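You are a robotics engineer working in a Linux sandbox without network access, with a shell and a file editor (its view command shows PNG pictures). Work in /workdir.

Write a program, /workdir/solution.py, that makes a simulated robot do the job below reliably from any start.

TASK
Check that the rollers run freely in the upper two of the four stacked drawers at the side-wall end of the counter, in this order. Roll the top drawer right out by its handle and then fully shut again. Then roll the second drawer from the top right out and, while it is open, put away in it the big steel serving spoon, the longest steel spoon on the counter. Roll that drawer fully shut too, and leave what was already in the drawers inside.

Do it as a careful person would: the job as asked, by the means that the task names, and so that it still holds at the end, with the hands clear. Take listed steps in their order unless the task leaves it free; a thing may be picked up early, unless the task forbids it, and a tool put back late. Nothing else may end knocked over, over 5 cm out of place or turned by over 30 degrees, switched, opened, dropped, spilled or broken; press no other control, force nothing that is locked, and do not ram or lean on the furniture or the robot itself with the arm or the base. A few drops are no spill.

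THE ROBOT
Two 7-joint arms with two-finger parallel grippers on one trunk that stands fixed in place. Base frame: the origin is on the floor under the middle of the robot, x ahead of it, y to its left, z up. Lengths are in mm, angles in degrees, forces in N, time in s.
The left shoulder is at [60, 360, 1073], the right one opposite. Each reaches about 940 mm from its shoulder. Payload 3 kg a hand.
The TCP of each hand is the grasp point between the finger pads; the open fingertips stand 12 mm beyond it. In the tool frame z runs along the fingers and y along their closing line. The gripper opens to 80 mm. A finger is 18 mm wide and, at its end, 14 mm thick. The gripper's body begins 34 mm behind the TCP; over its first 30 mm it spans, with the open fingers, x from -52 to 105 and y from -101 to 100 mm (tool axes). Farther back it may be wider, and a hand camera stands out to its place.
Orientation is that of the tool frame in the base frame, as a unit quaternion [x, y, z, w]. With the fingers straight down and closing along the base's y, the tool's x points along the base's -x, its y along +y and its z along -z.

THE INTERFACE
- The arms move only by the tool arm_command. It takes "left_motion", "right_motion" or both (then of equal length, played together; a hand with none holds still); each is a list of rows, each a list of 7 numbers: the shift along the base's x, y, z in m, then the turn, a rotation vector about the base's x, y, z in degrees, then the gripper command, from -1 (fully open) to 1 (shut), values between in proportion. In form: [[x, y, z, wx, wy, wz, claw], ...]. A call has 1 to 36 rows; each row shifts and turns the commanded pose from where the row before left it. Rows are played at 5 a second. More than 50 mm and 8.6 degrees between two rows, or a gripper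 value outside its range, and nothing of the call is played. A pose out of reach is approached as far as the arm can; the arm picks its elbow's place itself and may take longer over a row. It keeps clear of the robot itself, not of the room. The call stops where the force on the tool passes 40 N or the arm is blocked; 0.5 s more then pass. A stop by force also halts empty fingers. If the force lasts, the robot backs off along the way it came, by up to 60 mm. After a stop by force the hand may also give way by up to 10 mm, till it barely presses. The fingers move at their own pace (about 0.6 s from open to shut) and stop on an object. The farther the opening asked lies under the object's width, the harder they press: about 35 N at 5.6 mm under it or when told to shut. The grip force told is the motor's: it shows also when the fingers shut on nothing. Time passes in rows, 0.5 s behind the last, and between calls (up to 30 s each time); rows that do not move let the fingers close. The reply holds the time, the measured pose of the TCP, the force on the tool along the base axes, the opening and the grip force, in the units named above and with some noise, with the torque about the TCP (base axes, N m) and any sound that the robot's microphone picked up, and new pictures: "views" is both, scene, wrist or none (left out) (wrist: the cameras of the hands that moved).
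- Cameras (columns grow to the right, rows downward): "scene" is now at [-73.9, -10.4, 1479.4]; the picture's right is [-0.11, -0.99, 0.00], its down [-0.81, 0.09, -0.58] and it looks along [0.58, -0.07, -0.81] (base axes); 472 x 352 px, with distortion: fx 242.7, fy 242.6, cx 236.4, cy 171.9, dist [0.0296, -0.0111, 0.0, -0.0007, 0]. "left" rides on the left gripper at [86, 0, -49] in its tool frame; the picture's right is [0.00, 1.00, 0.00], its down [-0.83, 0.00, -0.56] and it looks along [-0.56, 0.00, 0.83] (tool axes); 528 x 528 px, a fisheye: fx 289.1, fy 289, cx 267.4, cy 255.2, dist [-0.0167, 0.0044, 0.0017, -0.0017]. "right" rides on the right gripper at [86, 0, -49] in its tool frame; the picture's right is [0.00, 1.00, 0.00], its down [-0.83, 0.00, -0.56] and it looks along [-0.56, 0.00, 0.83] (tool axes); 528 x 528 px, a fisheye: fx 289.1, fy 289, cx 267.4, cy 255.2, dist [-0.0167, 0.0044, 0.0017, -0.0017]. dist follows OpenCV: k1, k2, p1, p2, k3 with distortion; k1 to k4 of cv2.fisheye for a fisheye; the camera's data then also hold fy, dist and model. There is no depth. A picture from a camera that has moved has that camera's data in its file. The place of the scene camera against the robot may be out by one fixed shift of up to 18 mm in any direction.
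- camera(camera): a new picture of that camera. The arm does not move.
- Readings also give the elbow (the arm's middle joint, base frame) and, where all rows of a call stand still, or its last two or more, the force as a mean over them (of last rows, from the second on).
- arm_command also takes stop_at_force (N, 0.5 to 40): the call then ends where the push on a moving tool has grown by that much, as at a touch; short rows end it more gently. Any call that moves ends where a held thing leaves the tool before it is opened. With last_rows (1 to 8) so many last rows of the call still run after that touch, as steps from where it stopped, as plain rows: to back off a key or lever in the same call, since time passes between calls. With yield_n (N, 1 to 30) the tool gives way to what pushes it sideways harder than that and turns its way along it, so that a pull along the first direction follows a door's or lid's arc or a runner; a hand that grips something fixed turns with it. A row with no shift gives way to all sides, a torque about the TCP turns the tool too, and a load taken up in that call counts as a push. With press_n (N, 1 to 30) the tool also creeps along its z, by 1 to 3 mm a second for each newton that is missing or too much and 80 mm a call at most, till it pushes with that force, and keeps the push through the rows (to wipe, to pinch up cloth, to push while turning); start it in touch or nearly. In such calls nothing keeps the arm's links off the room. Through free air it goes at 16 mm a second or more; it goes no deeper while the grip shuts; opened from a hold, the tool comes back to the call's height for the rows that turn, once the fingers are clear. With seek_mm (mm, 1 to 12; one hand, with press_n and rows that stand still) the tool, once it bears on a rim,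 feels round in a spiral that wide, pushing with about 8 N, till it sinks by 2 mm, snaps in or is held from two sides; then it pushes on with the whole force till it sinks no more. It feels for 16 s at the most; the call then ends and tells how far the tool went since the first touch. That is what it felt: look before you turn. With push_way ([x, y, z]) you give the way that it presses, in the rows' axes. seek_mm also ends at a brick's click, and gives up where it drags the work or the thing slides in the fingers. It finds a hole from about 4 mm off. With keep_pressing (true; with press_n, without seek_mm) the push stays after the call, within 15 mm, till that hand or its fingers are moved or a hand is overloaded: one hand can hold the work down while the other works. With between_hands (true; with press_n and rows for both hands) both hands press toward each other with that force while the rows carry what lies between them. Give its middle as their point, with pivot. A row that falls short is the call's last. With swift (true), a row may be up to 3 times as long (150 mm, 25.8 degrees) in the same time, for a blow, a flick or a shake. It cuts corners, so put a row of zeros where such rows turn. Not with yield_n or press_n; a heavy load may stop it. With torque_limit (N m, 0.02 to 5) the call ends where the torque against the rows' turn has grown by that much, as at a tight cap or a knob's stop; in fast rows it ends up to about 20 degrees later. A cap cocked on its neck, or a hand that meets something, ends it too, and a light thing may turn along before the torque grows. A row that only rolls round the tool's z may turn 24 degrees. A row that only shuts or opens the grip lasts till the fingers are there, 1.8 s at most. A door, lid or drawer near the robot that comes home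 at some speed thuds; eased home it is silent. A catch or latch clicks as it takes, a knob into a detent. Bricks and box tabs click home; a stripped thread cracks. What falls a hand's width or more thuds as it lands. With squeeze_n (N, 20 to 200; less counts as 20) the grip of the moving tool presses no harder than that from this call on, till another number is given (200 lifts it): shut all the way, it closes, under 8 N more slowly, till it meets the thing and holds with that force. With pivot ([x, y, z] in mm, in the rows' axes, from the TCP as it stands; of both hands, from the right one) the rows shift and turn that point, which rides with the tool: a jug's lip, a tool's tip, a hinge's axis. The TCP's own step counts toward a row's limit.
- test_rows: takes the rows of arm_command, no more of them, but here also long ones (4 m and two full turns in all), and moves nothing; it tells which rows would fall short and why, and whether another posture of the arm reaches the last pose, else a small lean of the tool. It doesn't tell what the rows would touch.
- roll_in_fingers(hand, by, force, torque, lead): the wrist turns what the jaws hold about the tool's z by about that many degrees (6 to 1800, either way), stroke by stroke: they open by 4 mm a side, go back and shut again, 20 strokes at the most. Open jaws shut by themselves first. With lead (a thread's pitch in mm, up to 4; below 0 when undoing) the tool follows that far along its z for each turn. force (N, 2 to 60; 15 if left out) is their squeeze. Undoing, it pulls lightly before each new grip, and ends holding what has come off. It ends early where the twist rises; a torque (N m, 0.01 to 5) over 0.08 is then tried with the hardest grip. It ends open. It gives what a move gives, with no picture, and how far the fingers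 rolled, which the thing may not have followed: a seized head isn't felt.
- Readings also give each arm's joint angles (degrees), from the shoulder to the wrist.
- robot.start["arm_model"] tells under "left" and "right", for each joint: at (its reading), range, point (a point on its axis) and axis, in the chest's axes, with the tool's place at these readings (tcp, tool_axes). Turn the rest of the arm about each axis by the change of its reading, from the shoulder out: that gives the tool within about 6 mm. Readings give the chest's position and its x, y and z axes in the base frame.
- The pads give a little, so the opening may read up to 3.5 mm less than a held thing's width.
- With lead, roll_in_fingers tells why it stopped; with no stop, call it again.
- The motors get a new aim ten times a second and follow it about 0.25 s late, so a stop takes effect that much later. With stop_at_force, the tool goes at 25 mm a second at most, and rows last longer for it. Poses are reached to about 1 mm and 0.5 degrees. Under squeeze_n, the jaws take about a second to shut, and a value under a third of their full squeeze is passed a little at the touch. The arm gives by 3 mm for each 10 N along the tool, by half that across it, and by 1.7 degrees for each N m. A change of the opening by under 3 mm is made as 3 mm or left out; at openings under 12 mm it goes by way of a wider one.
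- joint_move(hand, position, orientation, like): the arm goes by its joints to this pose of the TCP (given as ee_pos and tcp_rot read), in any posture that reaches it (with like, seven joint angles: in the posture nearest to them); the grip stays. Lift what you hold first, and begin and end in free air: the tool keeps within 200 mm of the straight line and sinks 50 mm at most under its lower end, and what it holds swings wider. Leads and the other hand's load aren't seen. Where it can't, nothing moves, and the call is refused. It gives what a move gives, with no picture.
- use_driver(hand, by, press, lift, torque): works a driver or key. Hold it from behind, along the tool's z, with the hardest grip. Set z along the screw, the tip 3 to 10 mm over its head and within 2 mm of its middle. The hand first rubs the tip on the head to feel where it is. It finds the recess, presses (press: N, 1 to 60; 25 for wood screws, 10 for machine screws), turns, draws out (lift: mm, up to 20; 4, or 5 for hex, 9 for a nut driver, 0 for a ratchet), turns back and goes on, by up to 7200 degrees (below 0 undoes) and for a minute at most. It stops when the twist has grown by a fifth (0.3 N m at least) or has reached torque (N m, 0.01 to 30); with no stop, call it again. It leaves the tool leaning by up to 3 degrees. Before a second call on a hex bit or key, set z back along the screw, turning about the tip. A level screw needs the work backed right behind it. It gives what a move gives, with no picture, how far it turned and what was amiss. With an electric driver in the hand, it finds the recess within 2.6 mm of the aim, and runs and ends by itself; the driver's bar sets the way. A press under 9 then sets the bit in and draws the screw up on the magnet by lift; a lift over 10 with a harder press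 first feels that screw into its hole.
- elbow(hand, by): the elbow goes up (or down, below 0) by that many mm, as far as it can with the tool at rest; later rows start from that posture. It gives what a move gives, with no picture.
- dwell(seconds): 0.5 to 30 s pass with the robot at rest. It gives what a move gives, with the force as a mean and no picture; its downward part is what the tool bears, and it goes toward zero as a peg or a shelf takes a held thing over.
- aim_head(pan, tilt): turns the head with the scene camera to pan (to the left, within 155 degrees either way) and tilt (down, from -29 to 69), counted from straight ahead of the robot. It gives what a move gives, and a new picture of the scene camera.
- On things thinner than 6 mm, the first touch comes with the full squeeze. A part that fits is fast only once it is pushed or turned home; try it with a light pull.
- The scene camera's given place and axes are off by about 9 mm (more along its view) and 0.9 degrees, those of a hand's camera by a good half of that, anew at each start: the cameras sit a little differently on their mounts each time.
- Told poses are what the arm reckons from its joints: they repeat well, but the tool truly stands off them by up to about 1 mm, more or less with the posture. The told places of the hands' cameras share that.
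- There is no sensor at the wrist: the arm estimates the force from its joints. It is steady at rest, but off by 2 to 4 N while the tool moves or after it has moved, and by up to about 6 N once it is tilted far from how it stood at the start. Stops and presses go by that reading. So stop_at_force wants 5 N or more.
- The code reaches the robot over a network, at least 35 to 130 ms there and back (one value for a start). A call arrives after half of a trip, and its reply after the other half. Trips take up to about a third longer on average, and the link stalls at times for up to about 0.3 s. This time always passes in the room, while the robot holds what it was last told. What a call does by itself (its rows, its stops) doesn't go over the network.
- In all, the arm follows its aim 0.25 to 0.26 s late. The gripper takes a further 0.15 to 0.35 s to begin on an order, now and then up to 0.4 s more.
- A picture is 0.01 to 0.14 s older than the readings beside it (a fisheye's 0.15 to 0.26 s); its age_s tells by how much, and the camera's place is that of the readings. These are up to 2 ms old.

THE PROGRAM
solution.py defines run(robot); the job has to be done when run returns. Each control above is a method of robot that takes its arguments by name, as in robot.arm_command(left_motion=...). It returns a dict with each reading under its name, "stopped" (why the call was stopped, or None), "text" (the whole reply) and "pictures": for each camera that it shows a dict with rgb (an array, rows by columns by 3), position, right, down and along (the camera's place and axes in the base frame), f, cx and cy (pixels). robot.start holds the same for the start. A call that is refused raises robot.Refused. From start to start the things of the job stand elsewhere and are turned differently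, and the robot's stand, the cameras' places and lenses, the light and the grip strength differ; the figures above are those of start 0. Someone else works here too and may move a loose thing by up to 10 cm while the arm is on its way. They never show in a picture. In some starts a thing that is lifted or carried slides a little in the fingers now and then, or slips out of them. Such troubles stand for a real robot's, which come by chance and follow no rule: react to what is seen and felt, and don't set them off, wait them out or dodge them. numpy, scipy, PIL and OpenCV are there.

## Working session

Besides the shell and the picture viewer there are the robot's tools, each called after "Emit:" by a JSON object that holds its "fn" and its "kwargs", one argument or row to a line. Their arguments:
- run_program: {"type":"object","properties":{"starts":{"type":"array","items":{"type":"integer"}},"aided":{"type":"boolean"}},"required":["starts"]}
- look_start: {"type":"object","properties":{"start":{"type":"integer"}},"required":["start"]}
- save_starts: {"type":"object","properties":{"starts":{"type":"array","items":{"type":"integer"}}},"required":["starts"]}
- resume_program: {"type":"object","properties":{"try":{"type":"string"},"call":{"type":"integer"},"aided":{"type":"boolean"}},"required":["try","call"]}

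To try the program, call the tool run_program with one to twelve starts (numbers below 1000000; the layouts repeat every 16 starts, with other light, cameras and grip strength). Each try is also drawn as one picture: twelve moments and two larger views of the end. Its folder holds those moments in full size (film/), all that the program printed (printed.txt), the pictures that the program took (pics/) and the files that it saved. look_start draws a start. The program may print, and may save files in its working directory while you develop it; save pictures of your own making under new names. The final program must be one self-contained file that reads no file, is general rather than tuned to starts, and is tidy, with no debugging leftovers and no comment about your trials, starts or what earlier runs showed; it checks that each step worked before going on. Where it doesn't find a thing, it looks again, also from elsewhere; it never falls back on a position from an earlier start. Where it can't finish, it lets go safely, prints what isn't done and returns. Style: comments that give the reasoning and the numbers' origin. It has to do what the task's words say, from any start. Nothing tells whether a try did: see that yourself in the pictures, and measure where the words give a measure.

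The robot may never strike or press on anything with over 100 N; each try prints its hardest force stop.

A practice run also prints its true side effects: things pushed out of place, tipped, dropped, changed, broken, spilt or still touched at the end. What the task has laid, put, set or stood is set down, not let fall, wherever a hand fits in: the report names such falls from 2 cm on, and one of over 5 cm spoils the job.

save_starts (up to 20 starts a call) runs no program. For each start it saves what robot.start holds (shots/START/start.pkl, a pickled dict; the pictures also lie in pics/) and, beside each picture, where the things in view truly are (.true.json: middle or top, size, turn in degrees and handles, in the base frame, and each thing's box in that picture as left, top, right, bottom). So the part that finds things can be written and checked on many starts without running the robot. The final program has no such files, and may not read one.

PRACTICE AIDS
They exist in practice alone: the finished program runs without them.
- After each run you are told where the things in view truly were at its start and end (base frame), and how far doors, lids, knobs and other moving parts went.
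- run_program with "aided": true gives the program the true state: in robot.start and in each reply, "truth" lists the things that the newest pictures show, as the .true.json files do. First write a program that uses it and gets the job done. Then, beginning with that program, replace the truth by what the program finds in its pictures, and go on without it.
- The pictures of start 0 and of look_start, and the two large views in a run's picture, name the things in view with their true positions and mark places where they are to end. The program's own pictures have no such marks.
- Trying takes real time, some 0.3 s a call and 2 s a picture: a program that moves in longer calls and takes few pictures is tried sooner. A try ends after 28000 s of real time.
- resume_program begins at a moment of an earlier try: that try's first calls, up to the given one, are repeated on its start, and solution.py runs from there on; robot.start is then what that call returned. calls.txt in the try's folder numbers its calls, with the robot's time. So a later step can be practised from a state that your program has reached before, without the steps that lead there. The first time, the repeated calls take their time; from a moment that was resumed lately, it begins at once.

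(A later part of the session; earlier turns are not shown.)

```bash
cd /workdir; cat src/55_lanes.py src/80_run.py
```

```text
# A place for the spoon in the drawer: its cost, its a, the spoon's angle, and the degrees by
# which the wrist leans toward the side wall there.
Lane = namedtuple("Lane", "cost a angle lean")


def drawer_contents(views, stack, along, out):
    """Two maps of the drawer's floor, from 0 to 1: where solid things lie, and where wires do."""
    solid, wires = np.ones((2, len(out), len(along)))
    for view in views:
        tones, seen = view.sample(view.tones, plane(stack, along, out, FLOOR_Z + 15))
        # The floor is plain and the counter's shadow falls straight across it, so the median of
        # a row is bare floor. Shading changes its brightness by up to 0.4, its hue by half that.
        floor = np.ma.median(np.ma.array(tones, mask=np.dstack([~seen] * 3)), axis=1).filled(0)
        odd = np.linalg.norm((tones - floor[:, None]) * (0.5, 1, 1), axis=-1)
        # Wires are as grey as the floor, but unlike its shading they have sharp edges.
        sharp = ndimage.morphological_gradient(ndimage.uniform_filter(tones[..., 0], (3, 1)), size=(1, 3))
        # The arm's own shadow lies elsewhere in each view, so all must agree.
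        solid = np.minimum(solid, np.where(seen, np.clip((odd - 0.2) / 0.2, 0, 1), 1))
        wires = np.minimum(wires, np.where(seen, np.clip((sharp - 0.08) / 0.12, 0, 1), 1))
    return solid, wires


def free_lanes(views, stack, out):
    """Lanes for the spoon, lengthwise like the other utensils with its middle at n = out; best first."""
    cell = 2.0
    along, outs = np.arange(-250, 251, cell), out + np.arange(-140, 141, cell)
    solid, wires = drawer_contents(views, stack, along, outs)
    clutter = np.maximum(solid, wires)
    # Utensils lie flat, so none is taller than wide: what is over 40 mm wide is taken to be
    # 55 mm tall, like a rolling pin, and the rest 30 mm, like a raised handle.
    things = ((ndimage.grey_opening(solid, size=(20, 20)), 55), (clutter, 30))
    lanes = []
    free_lanes.clutter = clutter * .5 + things[0][0] * .5  #DEV
    for angle, lean in itertools.product((90, -90), (0, 5, -6, -12)):
        lengthwise = (outs[:, None] - out) * np.sign(angle)
        at_hand = np.abs(lengthwise - GRIP_AT)
        half = np.where(at_hand < 15, GRIP_OPENING / 2 + 14, np.interp(lengthwise, SPOON[:, 0], SPOON[:, 1], 0, 0))
        trials = []
        for a in np.arange(-130, 131, 5.0):  # the gripper's body has to stay off the side walls
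            # The deeper a thing reaches in under the spoon or the fingers, the more it counts.
            footprint = np.clip((half + 8 - np.abs(along - a)) / 12, 0, 3)
            # The gripper's body is 200 mm wide and 50 mm over the floor when the spoon is down.
            underside = 50 - (along - a) * np.sin(np.radians(lean))
            body = (np.abs(along - a) < 110) & (at_hand < 35)
            overlap = clutter * footprint + sum(thing * body * np.clip((tall - underside) / 5, 0, 1) for thing, tall in things)
            trials.append(Lane(overlap.sum() * cell ** 2 / 100 + abs(lean) / 4, a, angle, lean))  # cost in cm2
        while trials:
            lanes.append(min(trials))
            trials = [lane for lane in trials if abs(lane.a - lanes[-1].a) > 50]
    return sorted(lanes)


def attempt(robot, step):
    """Does a step and tells whether it worked; if it did not, prints why."""
    try:
        step()
    except (Trouble, robot.Refused) as trouble:
        print(f"Stopped: {trouble}.")
        print('TROUBLE', trouble, file=open('log.txt', 'a'))  #DEV
        return False
    return True


def run(robot):
    job = Job(robot)
    drawers = Drawers(job)

    def put_spoon_away():
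        # The left hand keeps hold of the drawer meanwhile; the right one is needed for the spoon.
        if drawers.hand is job.reacher:
            drawers.release()
        Spooning(job).put_away()

    steps = {"find the drawers": job.find_stack,
             "roll the top drawer out": lambda: drawers.pull_out(0),
             "shut the top drawer": lambda: drawers.push_shut(0),
             "roll the second drawer out": lambda: drawers.pull_out(1),
             "lay the spoon in it": put_spoon_away,
             "shut the second drawer": lambda: drawers.push_shut(1)}
    undone = list(steps)
    while undone and attempt(robot, steps[undone[0]]):
        undone.pop(0)
    # Whatever went wrong, no drawer is left open and no handle held, if that can be helped.
    for drawer, shutting in enumerate(("shut the top drawer", "shut the second drawer")):
        if job.slid[drawer] and attempt(robot, steps[shutting]):
            undone.remove(shutting)
    if drawers.holding is not None:
        attempt(robot, drawers.release)
    print(f"Not done: {'; '.join(undone)}." if undone else "Both drawers ran and are shut, with the spoon in the second.")
DROP, WEAK = False, False  #DEV
```

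```bash
cd /workdir; cat src/10_model.py src/20_motion.py
```

```text
"""Rolls the upper two drawers of the stack out and shut, and lays the serving spoon in the second.

The stack is found by its four handles, the spoon by its outline and a free lane in the drawer
by its bare floor, all in the robot's own pictures. The corner is tight, so each move is first
rehearsed on a model of the arms and the furniture; whatever may touch something is done slowly
and stops at a light force. One hand works the drawers, and the right one takes the spoon.
Lengths are in mm and forces in N; angles are in degrees, but joints and headings in radians.
"""
import itertools
from collections import namedtuple

import cv2
import numpy as np
from scipy import ndimage, optimize
from scipy.spatial.transform import Rotation

UP = np.array([0.0, 0.0, 1.0])

# The furniture, in mm, measured in hand-camera pictures and by touch. It is given in the
# stack's own axes: a along the counter toward the side wall, n out of the drawers, z up,
# with the origin on the floor under the middle of the handle bars.
HANDLE_Z = (797.0, 653.0, 509.0, 406.0)
TRAVEL = 475.0
FRONT_N = -24.0
FRONT_HALF = (285.0, 70.0)
COUNTER_N, COUNTER_Z = -10.0, 905.0
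WALL_A = 290.0
# Dishes crowd the back of the counter, behind this n and up to this height.
DISHES_N, DISHES_Z = -295.0, 970.0
# Inside the second drawer: its floor, half its width, and how far behind the handle the
# front and back walls stand.
FLOOR_Z, INSIDE_HALF, INSIDE_FRONT, INSIDE_BACK = 617.0, 255.0, 75.0, 550.0

# The robot's own deck (a plate that carries both arms), measured in head-camera pictures.
DECK = (-220.0, -490.0, 712.0), (170.0, 490.0, 740.0)


# One leg of a path: the pose at its end, how far the two drawers are out by then (None: as
# they stand now) and how far the elbow is swung up on the way.
Leg = namedtuple("Leg", "position orientation slid rise", defaults=(None, 0.0))


class Trouble(Exception):
    """A step could not be done; the message says why."""


class NoWay(Trouble):
    """No clear path was found; the hand is in free air."""


def unit(v):
    return v / np.linalg.norm(v, axis=-1, keepdims=True)


def turn(axis, degrees):
    return Rotation.from_rotvec(np.asarray(axis) * degrees, degrees=True).as_matrix()


def tool_axes(z, x):
    """The tool orientation with the fingers along z and the camera on the side of x."""
    z = unit(z)
    x = unit(x - z * (x @ z))
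    return np.stack([x, np.cross(z, x), z], 1)


def box_distance(points, low, high):
    out = np.maximum(np.array(low) - points, points - np.array(high))
    return np.linalg.norm(np.maximum(out, 0), axis=-1) + np.minimum(out.max(-1), 0)


class Stack:
    """Where the stack of drawers stands in the base frame."""

    def __init__(self, x, y, heading):
        self.place = np.array([x, y, heading])
        self.origin = np.array([x, y, 0.0])
        self.n = np.array([np.cos(heading), np.sin(heading), 0.0])
        self.a = np.cross(self.n, UP)
        self.axes = np.stack([self.a, self.n, UP])

    def point(self, local):
        return self.origin + np.asarray(local, float) @ self.axes

    def local(self, points):
        return (np.asarray(points, float) - self.origin) @ self.axes.T


class ArmModel:
    """Kinematics of one arm and balls that cover its links, for many postures at once."""

    def __init__(self, model, chest):
        self.zero, self.limits = np.radians(model["at"]), np.radians(model["range"])
        self.points, self.axes = np.array(model["point"]) + chest, unit(np.array(model["axis"]))
        self.tcp = np.array(model["tcp"]) + chest
        self.tool = Rotation.from_matrix(np.array(model["tool_axes"]).T).as_matrix()
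        self.cross = np.cross(np.eye(3)[None], self.axes[:, None])
        p, axis, down = self.points, self.axes, self.tool[:, 2]
        upper = unit(p[2] - p[1])
        fore = axis[4] * np.sign(axis[4] @ (p[4] - p[3]))
        bulge = axis[5] * np.sign(axis[5] @ np.cross(down, p[4] - p[6]))
        wrist_top = p[6] - down * ((p[6] - p[4]) @ down)
        # (joint that carries it, centre, radius); sizes from pictures of the arms and hands.
        balls = [(1, p[1] + d * upper, 62) for d in (100, 170, 240)]
        balls += [(3, p[3] + d * axis[3], 58) for d in (-60, 0, 60)]
        balls += [(4, p[4] - d * fore + side * bulge, r) for d, side, r in (
            (290, 0, 60), (220, 0, 60), (150, 70, 45), (80, 85, 40), (0, 80, 52), (0, 20, 55))]
        balls += [(5, wrist_top + d * down, 48) for d in (-35, 15)] + [(6, wrist_top + 70 * down, 50)]
        hand = [(0, y, -52, 21) for y in (-83, -42, 0, 42, 83)]
        hand += [(0, y, -85, 28) for y in (-72, -30, 30, 72)] + [(0, y, -122, 32) for y in (-55, 55)]
        hand += [(88, 0, -53, 21), (55, 0, -78, 12), (-40, 0, -50, 17), (-40, 0, -72, 17)]
        hand += [(0, y, -4, 18) for y in (-42, 0, 42)]  # the last three: where the fingers may be
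        balls += [(6, self.tcp + self.tool @ ball[:3], ball[3]) for ball in hand]
        self.link, self.centres, self.radii = (np.array(column) for column in zip(*balls))

    def _frames(self, q):
        rot, shift = np.tile(np.eye(3), (len(q), 1, 1)), np.zeros((len(q), 3))
        rots, shifts = [], []
        for i, k in enumerate(self.cross):
            angle = (q[:, i] - self.zero[i])[:, None, None]
            step = np.eye(3) + np.sin(angle) * k + (1 - np.cos(angle)) * (k @ k)
            shift = shift + np.einsum("nij,nj->ni", rot, self.points[i] - step @ self.points[i])
            rot = rot @ step
            rots.append(rot)
            shifts.append(shift)
        return np.stack(rots, 1), np.stack(shifts, 1)

    def balls(self, q):
        rots, shifts = self._frames(q)
        return np.einsum("nkij,kj->nki", rots[:, self.link], self.centres) + shifts[:, self.link]

    def follow(self, q, position, orientation, rise):
        """The postures that a small step to these poses leads to, and the miss in mm.

        The robot's controller takes the least joint motion, and so does this. With a rise,
        the elbow is also swung up by that many mm in the way that leaves the tool at rest.
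        """
        lever = 300.0  # mm that weigh as much as a radian
        for iteration in range(4):
            rots, shifts = self._frames(q)
            tcp = rots[:, 6] @ self.tcp + shifts[:, 6]
            rest = orientation @ (rots[:, 6] @ self.tool).transpose(0, 2, 1)
            twist = (rest - rest.transpose(0, 2, 1))[:, (2, 0, 1), (1, 2, 0)] / 2
            error = np.concatenate([(position - tcp) / lever, twist], 1)
            axes = np.einsum("nkij,kj->nki", rots, self.axes)
            pivots = np.einsum("nkij,kj->nki", rots, self.points) + shifts
            jac = np.concatenate([np.cross(axes, tcp[:, None] - pivots) / lever, axes], 2)
            gram = jac.transpose(0, 2, 1) @ jac + 2e-4 * np.eye(6)
            step = (jac @ np.linalg.solve(gram, error[..., None]))[..., 0]
            if iteration == 0 and rise.any():
                idle = np.linalg.svd(jac)[0][..., 6]
                lift = (np.cross(axes, pivots[:, 3:4] - pivots)[..., 2] * idle)[:, :3].sum(1)
                # Near the top of its circle the elbow gains little for much swing, and stops there.
                step += idle * np.clip(rise * lift / (lift ** 2 + 20.0 ** 2), -0.15, 0.15)[:, None]
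            q = q + np.clip(step, -0.3, 0.3)
        return q, lever * np.linalg.norm(error, axis=1)

    def slack(self, q):
        """Degrees left to the nearest joint limit, or to the stretched elbow at 27 degrees."""
        to_limits = np.minimum(q - self.limits[:, 0], self.limits[:, 1] - q).min(1)
        return np.degrees(np.minimum(to_limits, q[:, 3] - np.radians(27)))


class Hand:
    """One arm: its readings, rehearsal of moves against the room, and the moves themselves."""

    def __init__(self, job, name):
        self.job, self.name = job, name
        start = job.robot.start
        self.model = ArmModel(start["arm_model"][name], np.array(start["chest position"]))
        self.claw = -1.0
        self.dbg = [np.zeros(9999)] * 3  #DEV

    def reading(self, what):
        return np.array(self.job.state[f"{self.name}_{what}"], float)

    @property
    def position(self):
        return self.reading("ee_pos")

    @property
    def orientation(self):
        return Rotation.from_quat(self.reading("tcp_rot")).as_matrix()

    @property
    def width(self):
        return float(self.reading("gripper_width"))

    @property
    def joints(self):
        return np.radians(self.reading("joint angles"))

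    def clearance(self, q, slid, with_fingers):
        """The least gaps in mm from the arm to the room or the rest of the robot, and to the dishes."""
        model, balls = self.model, self.model.balls(q)
        local = self.job.stack.local(balls)
        far, (half_width, half_height) = 3000, FRONT_HALF
        gaps = [WALL_A - local[..., 0], box_distance(balls, *DECK),
                box_distance(local, (-far, -far, COUNTER_Z - 37), (far, COUNTER_N, COUNTER_Z)),
                box_distance(local, (-far, -far, 0), (far, FRONT_N, COUNTER_Z))]
        for z, out in zip(HANDLE_Z, slid):
            front = FRONT_N + out
            if out > 1:
                # Side walls, the floor with flat utensils on it, the front wall and its panel.
                gaps += [box_distance(local, (low, -far, z - half_height), (high, front, z + top)) for low, high, top in (
                    (-half_width, -INSIDE_HALF, 50), (INSIDE_HALF, half_width, 50), (-half_width, half_width, -20))]
                gaps.append(box_distance(local, (-half_width, out - INSIDE_FRONT, z - half_height), (half_width, front, z + 50)))
                gaps.append(box_distance(local, (-half_width, front - 25, z - half_height), (half_width, front, z + half_height)))
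            gaps.append(box_distance(local, (-72, front, z - 6), (72, out + 6, z + 6)))
        for hand in self.job.hands.values():
            shoulder = hand.model.points[0]
            post = box_distance(balls, shoulder - 333 * UP, shoulder) - 80
            gaps.append(np.where(model.link >= 4, post, far) if hand is self else post)
            if hand is not self:
                others = hand.model.balls(hand.joints[None])[0]
                apart = np.sqrt(np.maximum((balls ** 2).sum(-1)[..., None] + (others ** 2).sum(-1)
                                           - 2 * balls @ others.T, 0))
                gaps.append((apart - hand.model.radii).min(-1) - 20)
        dishes = box_distance(local, (-far, -far, 0), (far, DISHES_N, DISHES_Z))
        return [(gap - model.radii)[:, :None if with_fingers else -3].min(1) for gap in (np.min(gaps, 0), dishes)]

    def rehearse(self, paths):
        """Rates paths from where the arm stands, all at once; -inf where one fails.

        A path is as good as its tightest place: gaps count up to 30 mm and joint slack up to
        18 degrees. Length, and time spent near things, break the ties. The dishes fill only
        a part of their zone, so coming near that costs dearly but rules no path out.
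        """
        count = len(paths)
        q, alive = np.tile(self.joints, (count, 1)), np.arange(count)
        (gap, dish_gap, slack), cost = np.full((3, count), np.inf), np.zeros(count)
        position, orientation = np.tile(self.position, (count, 1)), np.tile(self.orientation, (count, 1, 1))
        slid = np.array(self.job.slid)
        # An arm that stands too near to something may leave: it has 120 mm of its way to gain room.
        lack, gone = max(15 - self.clearance(q[:1], slid, True)[0][0], 0), np.zeros(count)
        for number in range(max(map(len, paths))):
            legs = [path[min(number, len(path) - 1)] for path in paths]  # a short path waits at its end
            goal, goal_orientation, goal_slid, rise = (np.array(column) for column in zip(*legs))
            goal_slid = slid if goal_slid[0] is None else goal_slid[0]
            swing = Rotation.from_matrix(goal_orientation @ orientation.transpose(0, 2, 1)).as_rotvec()
            length = np.max([np.linalg.norm(goal - position, axis=1) / 35,
                             np.linalg.norm(swing, axis=1) / 0.15, np.abs(rise) / 15], 0)
            steps = int(length[alive].max()) + 1
            for t in np.arange(1, steps + 1) / steps:
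                aim = Rotation.from_rotvec(t * swing[alive]).as_matrix() @ orientation[alive]
                q[alive], miss = self.model.follow(
                    q[alive], (position + t * (goal - position))[alive], aim, rise[alive] / steps)
                # Two legs lead through free air; after those, the fingers are meant to touch things.
                here, to_dishes = self.clearance(q[alive], slid + t * (goal_slid - slid), number < 2)
                gone += 35 * length / steps
                here += lack * np.clip(1 - gone[alive] / 120, 0, 1)
                gap[alive] = np.minimum(gap[alive], np.where(miss < 3, here, -1))
                dish_gap[alive] = np.minimum(dish_gap[alive], to_dishes)
                slack[alive] = np.minimum(slack[alive], self.model.slack(q[alive]))
                cost[alive] += length[alive] / steps * (0.05 + np.clip(60 - here, 0, 60) / 300)
                alive = alive[(gap[alive] > 8) & (slack[alive] > 0)]  # corners jut 8 mm out of the balls
                if not len(alive):
                    return np.full(count, -np.inf)
            position, orientation, slid = goal, goal_orientation, goal_slid
        merit = np.full(count, -np.inf)
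        merit[alive] = (np.minimum(gap, 30) + 1.5 * np.minimum(slack, 18) + np.minimum(dish_gap - 15, 0) - cost)[alive]
        self.dbg = (gap, slack, dish_gap)  #DEV
        return merit

    def vias(self, goal, count):
        """Poses by which to go to a goal: the halfway pose, then ever wider detours."""
        swing = Rotation.from_matrix(goal.orientation @ self.orientation.T).as_rotvec()
        angle, dice = np.linalg.norm(swing), self.job.dice
        for k in range(count):
            spread = min(k / 4, 1.0)
            # A wrist near its limit may have to roll the long way round.
            way = swing * (1 - 2 * np.pi / angle) if angle > 1.7 and k % 2 else swing
            detour = self.job.stack.point(dice.uniform((-130, -40, -40), (80, 180, 160))) - self.job.stack.origin
            share = 0.5 + spread * dice.uniform(-0.5, 0.5)
            part = Rotation.from_rotvec(spread * dice.normal(0, 0.25, 3)) * Rotation.from_rotvec(way / 2)
            yield Leg(self.position + share * (goal.position - self.position) + spread * detour,
                      part.as_matrix() @ self.orientation)

    def plan(self, options, tries):
        """Tries options (penalty, legs), each by several ways to its first leg.

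        Returns each option's merit, and its legs with the best way there in front.
        """
        paths = [[via, *legs] for _, legs in options for via in self.vias(legs[0], tries)]
        merits = self.rehearse(paths).reshape(len(options), tries) - [[penalty] for penalty, _ in options]
        best = int(np.argmax(merits))  #DEV
        if np.isfinite(merits.max()): self.job.log('plan', self.name, best // tries, 'merit %.0f gap %.0f slack %.0f dish %.0f' % (merits.max(), self.dbg[0][best], self.dbg[1][best], self.dbg[2][best]), np.isfinite(merits).sum(), merits.size)  #DEV
        return merits.max(1), [paths[i * tries + k] for i, k in enumerate(merits.argmax(1))]

    def travel(self, options, what, legs=1):
        """Goes by the best way through the first legs of the best option; returns its index."""
        for _ in range(3):
            for tries in (max(4, 120 // len(options)), max(16, 600 // len(options))):
                merits, paths = self.plan(options, tries)
                if merits.max() > 25:  # room enough, and no need for the wider search
                    break
            best = int(np.argmax(merits))
            if not np.isfinite(merits[best]):
                break
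            # Where the controller finds another posture than the rehearsed one, the arm may fall
            # short of a leg's end; the way is then planned anew from there.
            if all(self.reaches(leg, what) for leg in paths[best][:legs + 1]):
                self.job.log('at', what, self.job.stack.local(self.position).round(), np.degrees(self.joints).round())  #DEV
                return best
            self.job.log('MISS', what, self.job.stack.local(self.position).round(), np.degrees(self.joints).round())  #DEV
        raise NoWay(f"the {self.name} arm has no clear way to {what}")

    def reaches(self, leg, what):
        if leg.rise:
            self.job.state = self.job.robot.elbow(hand=self.name, by=float(leg.rise))
        if stopped := self.move(leg.position, leg.orientation, speed=180):
            raise Trouble(f"the {self.name} arm was stopped on its way to {what} ({stopped})")
        askew = Rotation.from_matrix(leg.orientation @ self.orientation.T).magnitude()
        return np.linalg.norm(self.position - leg.position) < 5 and askew < np.radians(3)

    def command(self, rows, **options):
        self.job.state = self.job.robot.arm_command(**{f"{self.name}_motion": rows}, **options)
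        if self.job.state["stopped"]: self.job.log('  stop', self.name, self.job.stack.local(self.position).round(1), self.width, self.job.state["stopped"][:110], self.job.state.get('heard'))  #DEV
        return self.job.state["stopped"]

    def move(self, position, orientation=None, speed=150, **options):
        """Goes straight to a pose at this many mm/s; returns why it was stopped, if it was."""
        shift = position - self.position
        swing = np.zeros(3) if orientation is None else Rotation.from_matrix(
            orientation @ self.orientation.T).as_rotvec(degrees=True)
        # Five rows a second; at the top speed of 180 a row turns 8.2 of the allowed 8.6 degrees.
        count = int(max(np.linalg.norm(shift) / (speed / 5), np.linalg.norm(swing) / (speed / 22))) + 1
        row = [*(shift / count / 1000).tolist(), *(swing / count).tolist(), self.claw]
        for done in range(0, count, 36):
            if stopped := self.command([row] * min(36, count - done), **options):
                return stopped
        return None

    def feel(self, position, orientation=None, force=8, **options):
        """Creeps to a pose, but stops at a touch."""
        return self.move(position, orientation, speed=25, stop_at_force=force, **options)

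    def set_opening(self, width, **options):
        """The fingers begin up to 0.75 s late and need 0.6 s, so 1.6 s of still rows are played."""
        self.claw = 1 - width / 40
        if self.command([[0] * 6 + [self.claw]] * 8, **options):
            self.command([[0] * 6 + [self.claw]] * 8, **options)  # a stop also halts the fingers

    def view(self):
        self.job.state = self.job.robot.dwell(seconds=0.5)  # pictures are up to 0.26 s old
        reply = self.job.robot.camera(camera=self.name)  #DEV
        self.job.note(reply)  #DEV
        return View(self.name, reply["pictures"][self.name], self.job.state, self.job.mounts)  #DEV
        picture = self.job.robot.camera(camera=self.name)["pictures"][self.name]
        return View(self.name, picture, self.job.state, self.job.mounts)
```

```bash
cd /workdir; cat src/30_view.py src/40_stack.py src/50_spoon.py; cat w/dry4.py w/ev.sh
```

```text
class View:
    """A picture with its camera; mounts holds the correction found for each camera's seat."""

    def __init__(self, name, picture, state, mounts):
        self.name, self.picture, self.mounts = name, picture, mounts
        self.told = np.array([picture[key] for key in ("right", "down", "along")], float)
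        self.rgb = np.asarray(picture["rgb"], np.float32)
        # Logarithms turn brightness and colour cast, which vary, into plain offsets.
        self.light = np.log(self.rgb.mean(2) + 8)
        red, green, blue = np.moveaxis(np.log(cv2.GaussianBlur(self.rgb, (0, 0), 1.0) + 8), 2, 0)
        # Hue varies less than brightness does, and shadows leave it alone, so it is weighted up.
        self.tones = np.dstack([self.light, 2 * (red - blue), 2 * green - red - blue])
        self.tool = None
        if name != "scene":
            self.tool = (np.array(state[f"{name}_ee_pos"], float),
                         Rotation.from_quat(state[f"{name}_tcp_rot"]).as_matrix(),
                         float(state[f"{name}_gripper_width"]))

    def pose(self, mount=None):
        """The camera's place and axes; a mount is a shift (mm) and a turn (degrees) in its own axes."""
        mount = self.mounts[self.name] if mount is None else mount
        return self.picture["position"] + mount[:3] @ self.told, turn(mount[3:], 1).T @ self.told

    def sample(self, image, points, smooth=cv2.INTER_LINEAR):
        """The image's values at points of the base frame, and which of them are in sight."""
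        eye, axes = self.pose()
        x, y, z = np.moveaxis((points - eye) @ axes.T, -1, 0)
        k, fisheye = self.picture["dist"], self.picture["model"] == "fisheye"
        off_axis = np.arctan2(np.hypot(x, y), z)
        if fisheye:
            scale = off_axis * np.polyval([k[3], k[2], k[1], k[0], 1], off_axis ** 2) / (np.hypot(x, y) + 1e-9)
            u, v = x * scale, y * scale
        else:
            x, y = x / np.maximum(z, 1), y / np.maximum(z, 1)
            r2 = x * x + y * y
            scale = np.polyval([k[4], k[1], k[0], 1], r2)
            u = x * scale + 2 * k[2] * x * y + k[3] * (r2 + 2 * x * x)
            v = y * scale + 2 * k[3] * x * y + k[2] * (r2 + 2 * y * y)
        column = np.clip(self.picture["cx"] + self.picture["f"] * u, -9, 9999).astype(np.float32)
        row = np.clip(self.picture["cy"] + self.picture["fy"] * v, -9, 9999).astype(np.float32)
        height, width = self.light.shape
        # The fisheye's image circle ends a little beyond 1 rad from its axis.
        seen = (off_axis < 1.0) & (column > 1) & (column < width - 2) & (row > 1) & (row < height - 2)
        if self.tool:
            seen &= ~self._behind_hand(eye, points)
        return cv2.remap(image, column, row, smooth, borderMode=cv2.BORDER_REPLICATE), seen

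    def _behind_hand(self, eye, points):
        """Whether the sight line meets a finger or the gripper's body, with 6 mm to spare."""
        tcp, axes, opening = self.tool
        eye, points = (eye - tcp) @ axes, (points - tcp) @ axes
        hidden = np.zeros(points.shape[:-1], bool)
        for face in (15, -15):
            share = (eye[0] - face) / np.maximum(eye[0] - points[..., 0], 1e-3)
            _, y, z = np.moveaxis(eye + share[..., None] * (points - eye), -1, 0)
            aside = np.abs(y) - opening / 2
            hidden |= (share < 1) & ((z < -27) | ((z < 18) & (aside > -6) & (aside < 32)))
        return hidden


def plane(stack_or_none, first, second, z):
    """A level grid of points, in the stack's axes or, without one, in the base frame."""
    points = np.stack([*np.meshgrid(first, second), np.full((len(second), len(first)), z)], -1)
    return stack_or_none.point(points) if stack_or_none else points


def handle_line():
    """Points (a, n) on a handle's middle line, 8 mm apart, and its direction at each."""
    corners = np.array([(0, 0), (30, -0.5), (55, -2), (66, -6), (73, -15), (76, -26)], float)
    corners = np.concatenate([corners[:0:-1] * (-1, 1), corners])
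    run = np.concatenate([[0], np.cumsum(np.linalg.norm(np.diff(corners, axis=0), axis=1))])
    steps = np.linspace(0, run[-1], 23)
    line = np.stack([np.interp(steps, run, column) for column in corners.T], 1)
    return line, unit(np.gradient(line, axis=0))


def search_stack(views, near=None):
    """Where in reach four light handles stand one over another on a dark ground, and how clearly.

    Each picture is laid onto the four handles' levels. Only the stack's handles fall on one
    spot in all four, so a level's vote is capped and no single handle can win.
    """
    cell = 5.0
    xs, ys, headings = np.arange(0, 1250, cell), np.arange(-1100, 1100, cell), np.arange(0, 360, 5)
    if near:
        xs, ys = (np.arange(-220, 220, cell) + middle for middle in near.place[:2])
        headings = np.degrees(near.place[2]) + np.arange(-12, 13, 2)
    levels = np.zeros((len(HANDLE_Z), len(ys), len(xs)), np.float32)
    for view in views:
        # Wider than a bar appears: 3 px to the head, up to 12 px to a hand.
        size = 7 if view.name == "scene" else 19
        ridge = cv2.morphologyEx(cv2.GaussianBlur(view.light, (0, 0), 0.7), cv2.MORPH_TOPHAT, np.ones((size, size)))
        ridge = np.minimum(ridge, 0.8) * (1.0 if view.name == "scene" else 0.5)
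        for level, z in zip(levels, HANDLE_Z):
            values, seen = view.sample(ridge, plane(None, xs, ys, z))
            level += values * seen
    best, (line, _) = (-np.inf, None), handle_line()
    for heading in np.radians(headings):
        stack, kernel = Stack(0, 0, heading), np.zeros((51, 51), np.float32)
        for beside, weight in ((0, 1.0), (-28, -0.5), (28, -0.5)):
            cells = np.round(stack.point(np.c_[line + (0, beside), 0 * line[:, 0]])[:, :2] / cell).astype(int) + 25
            np.add.at(kernel, (cells[:, 1], cells[:, 0]), weight / len(line))
        kernel = cv2.GaussianBlur(kernel, (0, 0), 1.0)
        score = sum(np.sqrt(np.maximum(cv2.filter2D(level, -1, kernel), 0) + 0.02) - np.sqrt(0.02) for level in levels)
        # The robot stands in front of the drawers, not in the cupboard.
        score[xs * stack.n[0] + ys[:, None] * stack.n[1] > -250] = 0
        row, column = np.unravel_index(np.argmax(score), score.shape)
        if score[row, column] > best[0]:
            best = score[row, column], Stack(xs[column], ys[row], heading)
    return best


def sight_handles(view, stack, slid, reach):
    """Finds the handles within reach (mm) of where they are expected in a view.

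    Returns, for each point found, its place in the stack's axes and the plane of sight that
    holds the bar there, as a normal in the camera's axes.
    """
    line, way = handle_line()
    local = np.concatenate([np.c_[line + (0, out), np.full(len(line), z)] for z, out in zip(HANDLE_Z, (*slid, 0, 0))])
    points, way = stack.point(local), np.tile(way, (len(HANDLE_Z), 1)) @ stack.axes[:2]
    eye, axes = view.pose()
    across = np.cross(way, unit(points - eye))
    offsets = np.arange(-reach - 14, reach + 14.1, 0.5)
    strips = points[:, None] + offsets[:, None] * unit(across)[:, None]
    profile, seen = view.sample(view.light, strips)
    # Glints are cut off, so that the bar's outline counts and not where the lamp is.
    profile = np.minimum(profile, np.percentile(profile, 30, axis=1, keepdims=True) + 0.7)
    inside = ndimage.uniform_filter1d(profile, 22, axis=1)  # the bar is 11 mm thick
    flank = ndimage.uniform_filter1d(profile, 10, axis=1)
    contrast = (inside - (np.roll(flank, 18, 1) + np.roll(flank, -18, 1)) / 2)[:, 28:-28]
    peak = np.argmax(contrast, 1)
    found = strips[np.arange(len(points)), peak + 28]
    good = ((contrast.max(1) > 0.15) & (peak > 0) & (peak < contrast.shape[1] - 1)
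            & seen[np.arange(len(points)), peak + 28] & (np.linalg.norm(across, axis=1) > 0.4))
    if eye[2] > COUNTER_Z:  # from above, the counter's edge may hide a handle
        at_counter = eye + (points - eye) * (COUNTER_Z - eye[2]) / (points - eye)[:, 2:]
        good &= stack.local(at_counter)[:, 1] > COUNTER_N + 5
    return local[good], unit(np.cross(way, found - eye))[good] @ axes.T


def fit_stack(views, stack, mounts):
    """Fits the stack's place and the cameras' mounts to all (view, slid) pairs together.

    A mount's error turns with the hand and the stack does not, so views from hands that are
    turned differently tell the two apart. Returns the stack and the points that fit per view.
    """
    names = sorted({view.name for view, _ in views})
    # How far a mount may be out along one axis, in mm and degrees, from the robot's data sheet.
    spread = np.concatenate([[12, 12, 14, 0.7, 0.7, 0.7] if name == "scene" else [3, 3, 4, 0.35, 0.35, 0.35] for name in names])
    for reach in (24, 14, 8, 6):
        sightings = [sight_handles(view, stack, slid, reach) for view, slid in views]

        def misses(x):
            trial, trial_mounts, parts = Stack(*x[:3]), dict(zip(names, x[3:].reshape(-1, 6))), []
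            for (view, _), (local, normals) in zip(views, sightings):
                eye, axes = view.pose(trial_mounts[view.name])
                rays = (trial.point(local) - eye) @ axes.T
                # Shading shifts a bar's seeming middle by a mm or two, blur by a pixel.
                noise = np.hypot(1.5, np.linalg.norm(rays, axis=1) / view.picture["f"])
                parts.append((rays * normals).sum(1) / noise)
            return parts

        def cost(x):
            miss = np.concatenate(misses(x))
            tamed = np.sign(miss) * np.sqrt(np.log1p(miss ** 2))  # strays count little
            return np.concatenate([tamed, x[3:] / spread, (x[:3] - stack.place) / (50, 50, 0.2)])

        first = np.concatenate([stack.place, *(mounts[name] for name in names)])
        x = optimize.least_squares(cost, first, x_scale=np.r_[5, 5, 0.02, spread], max_nfev=25).x
        stack = Stack(*x[:3])
        mounts.update(zip(names, x[3:].reshape(-1, 6)))
    return stack, [int((np.abs(miss) < 1).sum()) for miss in misses(x)]


def measure_slid(view, stack, drawer, guess):
    """How far a drawer stands out, by its handle in a view from above; None if that is not seen."""
    line, way = handle_line()
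    outs = np.arange(max(guess - 150, -6), min(guess + 60, TRAVEL + 10), 1.0)
    points = stack.point(np.c_[line, np.full(len(line), HANDLE_Z[drawer])]) + outs[:, None, None] * stack.n
    across = unit(np.cross(way @ stack.axes[:2], points - view.pose()[0]))
    light = cv2.GaussianBlur(view.light, (0, 0), 1.5)
    (left, _), (bar, seen), (right, _) = (view.sample(light, points + side * across) for side in (-9, 0, 9))
    # The bar is lighter than what lies on both its sides, which the front's edges are not.
    contrast = (np.clip(bar - np.maximum(left, right), -0.1, 0.3) * seen).mean(1)
    contrast = ndimage.uniform_filter1d(contrast, 7)
    return float(outs[np.argmax(contrast)]) if contrast.max() > 0.08 else None


# The serving spoon, measured in close pictures from above and from both sides: mm along it
# from its middle toward the bowl, half its width there, and the height of its edge when it
# lies. At 268 mm it is the longest steel spoon; the outline of a smaller one does not fit.
SPOON = np.array([(-132, 2, 3), (-129, 6.5, 3), (-121, 8.3, 3), (-90, 8, 4.5), (-60, 7, 7.5), (-30, 5.8, 11.5),
                  (0, 4.7, 15.5), (30, 3.9, 19.5), (50, 4, 20.5), (55, 7, 20.5), (60, 14.5, 20.5), (68, 21.5, 20),
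                  (79, 26.8, 19), (92, 28.8, 18), (106, 27, 17), (120, 21.5, 16), (132, 13, 15), (137, 4, 14.5)])
BOWL_AT = 90.0

# It is held by the edges of its neck, where its weight centres, with the fingers this far apart before.
GRIP_AT, GRIP_OPENING = 24.0, 32.0

# A spoon that lies: its middle in the stack's axes (z is what it lies on), the angle in
# degrees from a toward n in which its bowl points, and how well it fits the pictures.
Spoon = namedtuple("Spoon", "middle angle score")


def spoon_outline(step):
    """The outline's places and directions (as complex numbers), its heights, and where it is the bowl's."""
    edge = SPOON[:, 0] + 1j * SPOON[:, 1]
    run = np.concatenate([[0], np.cumsum(np.abs(np.diff(edge)))])
    steps = np.arange(step / 2, run[-1], step)
    places, heights = np.interp(steps, run, edge), np.interp(steps, run, SPOON[:, 2])
    ways = np.exp(1j * np.angle(np.gradient(places)))
    return np.r_[places, places.conj()], np.r_[ways, ways.conj()], np.tile(heights, 2), np.tile(places.real > 52, 2)


def level_cues(view, stack, along, out, z, blur):
    """Two maps of a level as a view shows it: its edges, and how like a steel bowl each patch is.

    Edges are complex numbers of twice their direction. Steel mirrors the room and is now
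    darker, now lighter than what it lies on, so this drops their sign. Their strength counts
    only up to a point, set just over the slopes of the counter's grain (0.04 a mm).
    """
    cell, points = along[1] - along[0], plane(stack, along, out, z)
    tones, seen = view.sample(view.tones, points)
    seen &= np.linalg.norm(points - view.pose()[0], axis=-1) < 650  # beyond, the handle is under 4 px
    across, down = (cv2.Sobel(cv2.GaussianBlur(tones, (0, 0), 0.9 / cell), cv2.CV_32F, *order) / (8 * cell)
                    for order in ((1, 0), (0, 1)))
    slope = (across + 1j * down) * seen[..., None]
    edges = -(slope ** 2).sum(-1) / ((np.abs(slope) ** 2).sum(-1) + 0.045 ** 2)
    # Reflections fill the bowl with edges that run every way, unlike a joint or a shadow's rim,
    # and it has no colour of its own, unlike wood or red plastic. A patch is 37 mm, to fit into it.
    strength, one_way, warmth = (ndimage.uniform_filter(image, int(37 / cell)) for image in (
        np.abs(slope[..., 0]) ** 2, slope[..., 0] ** 2, tones[..., 1]))
    busy = np.sqrt(np.maximum(strength - np.abs(one_way), 0)) / 0.045
    warmth -= np.median(tones[seen, 1]) if seen.any() else 0
    steel = np.minimum(busy, 1) * np.clip((1 - warmth) / 0.7, 0, 1)
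    return ndimage.gaussian_filter(edges.astype(np.complex64), blur / cell), steel


def match_spoon(view, stack, level, along, out, angles, blur):
    """The spoon that fits best among these places of its middle and these angles."""
    cell = along[1] - along[0]
    margin = int(142 / cell)
    wide = [axis[0] + cell * np.arange(-margin, len(axis) + margin) for axis in (along, out)]
    places, ways, heights, of_bowl = spoon_outline(max(3 * cell, 4))
    # The spoon is arched, so each piece of its outline is sought on the nearest of four levels.
    layers = np.clip(np.round((heights - 4) / 5), 0, 3).astype(int)
    edges, steel = zip(*(level_cues(view, stack, *wide, level + 4 + 5 * layer, blur) for layer in range(4)))
    edges = [(field.real.copy(), field.imag.copy()) for field in edges]

    def under(field, place):
        column, row = margin + round(place.real / cell), margin + round(place.imag / cell)
        return field[row:row + len(out), column:column + len(along)]

    best = Spoon(None, None, -np.inf)
    for angle in angles:
        spin = np.exp(1j * np.radians(angle))
        fits = np.zeros((2, len(out), len(along)), np.float32)
        for place, way, layer, part in zip(places * spin, (ways * spin) ** 2, layers, of_bowl.astype(int)):
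            for field, share in zip(edges[layer], (way.real, way.imag)):
                fits[part] += float(share) * under(field, place)
        # A joint in the counter's pattern passes for a handle, but not for a bowl too: both must fit.
        score = np.sqrt(np.maximum(fits, 0).prod(0) / (of_bowl.sum() * (~of_bowl).sum()))
        score *= under(steel[2], BOWL_AT * spin)
        row, column = np.unravel_index(np.argmax(score), score.shape)
        if score[row, column] > best.score:
            best = Spoon(np.array([along[column], out[row], level]), angle, float(score[row, column]))
    return best


def search_spoon(view, stack, level, along, out):
    """The spoon anywhere between these bounds (a and n), turned any way: first roughly, then finely."""
    rough = match_spoon(view, stack, level, np.arange(*along, 2.0), np.arange(*out, 2.0), np.arange(0, 360, 2.0), 1.5)
    # The rim of the bowl's shadow can draw the rough match 15 mm along the handle.
    along, out = (middle + np.arange(-20, 21.0) for middle in rough.middle[:2])
    return match_spoon(view, stack, level, along, out, rough.angle + np.arange(-4, 4.1, 0.5), 1.0)
from dry2 import *
import time
N=int(sys.argv[1])
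for k in map(int,sys.argv[2:]):
    job,S=setup(k); st=job.stack; t=truth(k)['serving spoon']; u=np.array([np.cos(np.radians(t['yaw'])),np.sin(np.radians(t['yaw'])),0])@st.axes.T
    c,ang=st.local(t['centre']),np.degrees(np.arctan2(u[1],u[0])); s0=job.robot.st; rng=np.random.default_rng(k)
    print('==',k,c.round(),round(ang))
    for i in range(N):
        # moves away from the robot only
        th=np.radians(-45+rng.uniform(-75,75)); d=rng.uniform(55,100)*np.exp(1j*th)*(i>0); m=np.array([c[0]+d.real,c[1]+d.imag,905]); an=ang+(i>0)*rng.uniform(-15,15)
        job.robot.st=job.state=s0; t0=time.time(); txt=f'{m[:2].round()} {an:.0f}'
        try:
            for _ in range(3):
                sp=ns['Spoon'](m,an,1); g,l=S.plan(sp); txt+=f' | {tuple(g)} {job.choice[2]} {job.last[3]}'
                if l: break
                legs=S.picking(sp,g)+S.fetching(sp,g)
                for leg in legs: S.hand.move(leg.position,leg.orientation)
                S.hand.move(S.hand.position+150*UP); next(job.views_from(S.hand,S.OVER_COUNTER,'x'))
                m=m+st.local(legs[-1].position)-st.local(legs[1].position); m[2]=905
        except ns['Trouble'] as e: txt+=' NO WAY'
        print('  ',txt,round(time.time()-t0),flush=True)
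#!/bin/bash
# ev.sh run : notable events
for d in runs/$1_start*; do echo "== $d"; grep -h "HOOK\|locate\|MISS\|SLIP\|TROUBLE\|40 N\| pick \|lies\|choice\|no way\|width ch\|thud\|level -" $d/log.txt | cut -c1-120; grep " search " $d/log.txt | awk '{printf "%s ", $NF}'; echo; done
```

```bash
cd /workdir; cat src/60_job.py
```

```text
class Job:
    """What is known of the scene, shared by the work on the drawers and on the spoon."""

    WAIT_Z = 1130.0  # a hand at this height is well clear of the drawers and of all on the counter

    def __init__(self, robot):
        self.robot, self.state = robot, robot.start
        self.dice = np.random.default_rng(0)
        self.mounts = {name: np.zeros(6) for name in ("scene", "left", "right")}
        self.hands = {name: Hand(self, name) for name in ("left", "right")}
        self.stack, self.slid, self.handle_views = None, [0.0, 0.0], []
        # The stack is at the right-hand end of the counter, so the right arm reaches it best.
        self.reacher = self.hands["right"]

    def log(self, *a): print(self.state.get('time_s'), *a, file=open('log.txt', 'a'))  #DEV
    def note(self, reply):  #DEV
        import json  #DEV
        T = {t['name']: t for t in reply.get('truth') or []}; self.truth = getattr(self, 'truth', {}); self.truth.update(T)  #DEV
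        print(json.dumps(dict(time=reply.get('time_s'), stack=None if self.stack is None else list(self.stack.place), mounts={k: list(v) for k, v in self.mounts.items()}, slid=list(self.slid), width=self.reacher.width, spoon=T.get('serving spoon'), pos=[list(map(float, p['position'])) for p in reply['pictures'].values()])), file=open('views.txt', 'a'))  #DEV
        if 'serving spoon' in T and self.stack:  #DEV
            t = T['serving spoon']; u = turn(UP, t['yaw']) @ [1, 0, 0] @ self.stack.axes.T  #DEV
            self.log('    true spoon', self.stack.local(t['centre']).round(), round(np.degrees(np.arctan2(u[1], u[0]))), 'tilt', t['tilt'], t['foot_top_z'])  #DEV

    def views_from(self, hand, stations, what):
        """Looks down from each station (place of the fingers, camera's roll from n) that the arm can reach."""
        stack = self.stack
        for place, roll in stations:
            options = []
            for shift, lean, extra in itertools.product((0, -60, -120), (0, 0.3), (0, 30, -30)):
                orientation = tool_axes(lean * stack.a - UP, turn(UP, roll + extra) @ stack.n)
                options.append((abs(shift) / 10 + 10 * lean + abs(extra) / 3,
                                [Leg(stack.point(place) + shift * stack.a, orientation)]))
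            try:
                hand.travel(options, what)
            except NoWay:
                self.log('no way', place, roll)  #DEV
                continue
            yield hand.view()

    def survey(self, view):
        """Adds a view of the handles to the fit; returns how many of their points it shows."""
        self.handle_views.append((view, tuple(self.slid)))
        self.stack, counts = fit_stack(self.handle_views, self.stack, self.mounts)
        if getattr(self, 'truth', {}).get('top drawer'): self.log('fit', counts, self.stack.local(self.truth['top drawer']['handles'][0]).round(1), (self.stack.a @ self.truth['top drawer']['axis'] * 57.3).round(1), self.mounts[view.name].round(1))  #DEV
        return counts[-1]

    def find_stack(self):
        views = [View(name, picture, self.state, self.mounts) for name, picture in self.robot.start["pictures"].items()]
        self.note(self.robot.start)  #DEV
        for pan in (None, -10, -45, 25):
            if pan is not None:
                self.robot.aim_head(pan=pan, tilt=50)
                self.state = self.robot.dwell(seconds=0.5)
                views.append(View("scene", self.robot.camera(camera="scene")["pictures"]["scene"], self.state, self.mounts))
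            score, self.stack = search_stack(views)
            self.log('coarse', score)  #DEV
            if score > 1.3 and self.measure_stack():
                self.park()
                return
        raise Trouble("the stack of drawers was not found")

    def measure_stack(self):
        """Looks down the drawer fronts with the hand turned two ways; tells whether both views fit."""
        self.handle_views, good = [], 0
        stations = ((-60, 110, 1000), -30), ((-60, 110, 1000), 30), ((-140, 170, 1030), -40), ((0, 170, 1030), 20)
        for view in self.views_from(self.reacher, stations, "look at the handles"):
            if not good:
                score, stack = search_stack([view], near=self.stack)
                if score < 0.7:
                    continue
                self.stack = stack
            # Of the 92 points on the four handles, a true fit shows nearly all.
            if self.survey(view) >= 55:
                good += 1
            else:
                self.handle_views.pop()
            if good == 2:
                return True
        return False

    def park(self):
        """Takes the right hand up over the counter, out of the drawers' and the other arm's way."""
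        self.reacher.travel([(abs(a + 150) / 20 + abs(roll) / 30, [Leg(self.stack.point((a, -130, self.WAIT_Z)), tool_axes(
            -UP, turn(UP, roll) @ self.stack.n))]) for a in (-150, -250) for roll in (0, 60, -60)], "wait over the counter")


class Drawers:
    """Rolls the drawers out and in by their handles."""

    LIGHT = 11  # N at which a stroke stops: rolling takes 5 N, and the force reading wanders by 4 N
    NEAR = 12  # mm within which an end counts as reached: the fingers may slide 8 mm on the bar

    def __init__(self, job):
        self.job, self.hand, self.holding, self.bar_offset = job, None, None, 0.0

    def free_travel(self):
        """How far a drawer can come out: the robot may stand so near that its deck is in the way."""
        stack = self.job.stack
        corner = stack.point((-FRONT_HALF[0], FRONT_N, 0))
        return min(TRAVEL, (corner[0] - DECK[1][0]) / max(-stack.n[0], 1e-6) + 12)

    def stand_off(self, drawer):
        """How far before the bar the fingers line up; at an open drawer the arm has little reach to spare."""
        return 45.0 if self.job.slid[drawer] > 20 else 70.0

    def grips(self, drawer):
        """Ways to hold a bar from above and below, each with the whole stroke that follows."""
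        stack, slid, options = self.job.stack, self.job.slid[drawer], []
        # An open drawer has only to be shut, and its handle may also be come at from 250 mm above.
        ends, drops = ((0.0,), (0, 250)) if slid > 20 else ((self.free_travel(), 0.0), (0,))
        for pitch, yaw, along, side, rise, drop in itertools.product(
                (0, 8, 16), (-30, -15, 0, 15, 30), (-45, 0, 45), (1, -1), (0, 10, 25, 100), drops):
            # Turned far, the hand clears the front only with its camera away and at the bar's end.
            if abs(yaw) > 15 and not yaw * side < 0 < yaw * along:
                continue
            orientation = tool_axes(-turn(stack.a, pitch) @ turn(UP, -yaw) @ stack.n, side * stack.a)
            # 3 mm short of the bar's axis, the bar lies in the middle of the pads.
            shut = stack.point((along, 0, HANDLE_Z[drawer])) - 3 * orientation[:, 2]
            before = shut + (slid + self.stand_off(drawer)) * stack.n
            legs = [Leg(before + drop * UP, orientation), Leg(before, orientation, None, rise),
                    Leg(shut + slid * stack.n, orientation)]
            legs += [Leg(shut + end * stack.n, orientation, np.eye(2)[drawer] * end) for end in ends]
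            options.append((abs(yaw) / 10 + abs(along) / 25 + 2 * (rise > 0), legs))
        return options

    def choose_hand(self):
        """The arm with more room for the second drawer's stroke, the harder one, does both drawers."""
        job = self.job
        self.hand = max(job.hands.values(), key=lambda hand: hand.plan(self.grips(1), 3)[0].max())
        if self.hand is job.reacher:
            # The left hand then has no work, and makes room: out to its own side, at its present height.
            idle = job.hands["left"]
            idle.travel([(0, [Leg(np.array([x, 600, idle.position[2]]), idle.orientation)]) for x in (400, 480)], "its side")

    def has_bar(self):
        return 7 < self.hand.width < 16  # the bar is 11 mm thick

    def locate(self, drawer):
        """Measures from above how far a drawer stands out; the right hand has the better reach for that."""
        job, hand = self.job, self.job.reacher
        hand.set_opening(80)
        n = max(job.slid[drawer], 70)
        stations = ((0, n - 20, 940), 0), ((-60, n + 60, 1000), -30), ((40, n - 100, 1000), 30)
        for view in job.views_from(hand, stations, "look at the handle"):
            out = measure_slid(view, job.stack, drawer, job.slid[drawer])
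            job.log('locate', job.slid[drawer], out)  #DEV
            if out is not None:
                job.slid[drawer] = out
                break
        if hand is not self.hand:
            job.park()

    def take(self, drawer):
        """Closes the fingers on a drawer's handle, and looks for that if they miss it."""
        job, hand = self.job, self.hand
        for attempt in range(3):
            if attempt:
                self.locate(drawer)
            hand.set_opening(40)
            options = self.grips(drawer)
            legs = options[hand.travel(options, "the handle", legs=2)][1]
            grip = job.stack.local(legs[2].position)
            if not any(job.slid):
                job.survey(hand.view())
            self.holding = drawer
            if not hand.feel(job.stack.point(grip), force=10):
                if WEAK: hand.set_opening(0, yield_n=6, squeeze_n=20)  #DEV
                hand.set_opening(0, yield_n=6)  # giving way lets the hand centre itself on the bar
                job.log('grip', hand.width, job.stack.local(hand.position).round(1), hand.reading('grasp_force'))  #DEV
                if self.has_bar():
                    self.bar_offset = job.stack.local(hand.position)[1] - job.slid[drawer]
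                    return
            self.release()
        raise Trouble("the fingers did not get hold of the handle")

    def release(self):
        back, self.holding = self.stand_off(self.holding), None
        self.hand.set_opening(40)
        self.hand.move(self.hand.position + back * self.job.stack.n, speed=100)

    def roll(self, goal, force):
        """Creeps the held drawer toward goal, or till it resists with this force.

        The hand gives way sideways, so that it follows the runners and does not fight them.
        """
        job, hand, drawer = self.job, self.hand, self.holding
        hand.feel(hand.position + (goal - job.slid[drawer]) * job.stack.n, force=force, yield_n=8)
        job.slid[drawer] = min(job.stack.local(hand.position)[1] - self.bar_offset, TRAVEL)
        job.log('roll', goal, force, round(job.slid[drawer], 1), hand.width, (hand.reading('contact_force') @ job.stack.axes.T).round(), job.state.get('heard'))  #DEV
        if not self.has_bar():
            self.release()
            self.locate(drawer)
            self.take(drawer)

    def roll_to_end(self, end):
        """Rolls on after each stop, harder only where the drawer hardly gains; returns the mm it falls short."""
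        drawer, way, force = self.holding, 1 if end else -1, self.LIGHT
        for _ in range(12):
            before = self.job.slid[drawer]
            # Aimed beyond the end, the stroke ends at the drawer's own stop and not at a reckoned one.
            self.roll(end + way * self.NEAR, force)
            short = way * (end - self.job.slid[drawer])
            force += 5 * (abs(self.job.slid[drawer] - before) < 20)
            if short < self.NEAR or force > 30:
                break
        return short

    def hook_past_catch(self):
        """Draws the held drawer 40 mm out with the fingers shut behind the bar, then grips that again.

        A weak grip slides off at less than the catch's 18 N. But the bar fits into the hollow behind
        the pads, and bears on their rear edge when the hand is 18.5 mm deeper in than for a grip.
        """
        job, hand, drawer = self.job, self.hand, self.holding
        a, _, z = job.stack.local(hand.position)
        hand.set_opening(30)
        hand.feel(job.stack.point((a, self.bar_offset - 22, z)), force=10)
        hand.set_opening(0, yield_n=6)
        job.log('HOOK', hand.width, job.stack.local(hand.position).round(1))  #DEV
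        hand.feel(job.stack.point((a, self.bar_offset - 18.5 + 40, z)), force=30)
        out = job.stack.local(hand.position)[1] - self.bar_offset + 18.5
        job.slid[drawer] = out if out > 20 else 0.0  # from nearer than that, the catch draws it back in
        hand.set_opening(30)
        hand.move(job.stack.point((a, self.bar_offset + job.slid[drawer], z)), speed=25)
        hand.set_opening(0, yield_n=6)
        job.log('  regrip', hand.width, job.slid[drawer])  #DEV

    def pull_out(self, drawer):
        """Rolls a drawer out to its stop, and keeps hold of it."""
        job, limit = self.job, self.free_travel()
        if not self.hand:
            self.choose_hand()
        self.take(drawer)
        # The catch holds with 18 N over the first 20 mm; a drawer that stands 30 N is not to be forced.
        self.roll(40, force=30)
        for _ in range(2):
            if job.slid[drawer] < 20:
                self.hook_past_catch()
        if job.slid[drawer] < 20:
            raise Trouble("the drawer does not open")
        if self.roll_to_end(limit) > 2 * self.NEAR:
            raise Trouble(f"the drawer sticks at {job.slid[drawer]:.0f} mm")
        if limit < TRAVEL:
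            print(f"Drawer {drawer + 1} meets the robot's own deck at about {job.slid[drawer]:.0f} of {TRAVEL:.0f} mm.")

    def push_shut(self, drawer):
        """Eases a drawer home and lets go of it."""
        job = self.job
        if self.hand is not job.reacher and job.reacher.position[2] < job.WAIT_Z - 10:
            job.park()
        if self.holding != drawer:
            self.take(drawer)
        if self.roll_to_end(0) >= self.NEAR:
            raise Trouble(f"the drawer still stands out by {job.slid[drawer]:.0f} mm")
        self.roll(-self.NEAR, self.LIGHT)  # the catch's pull stops the hand too, just before the drawer is home
        job.slid[drawer] = 0.0
        self.release()
```

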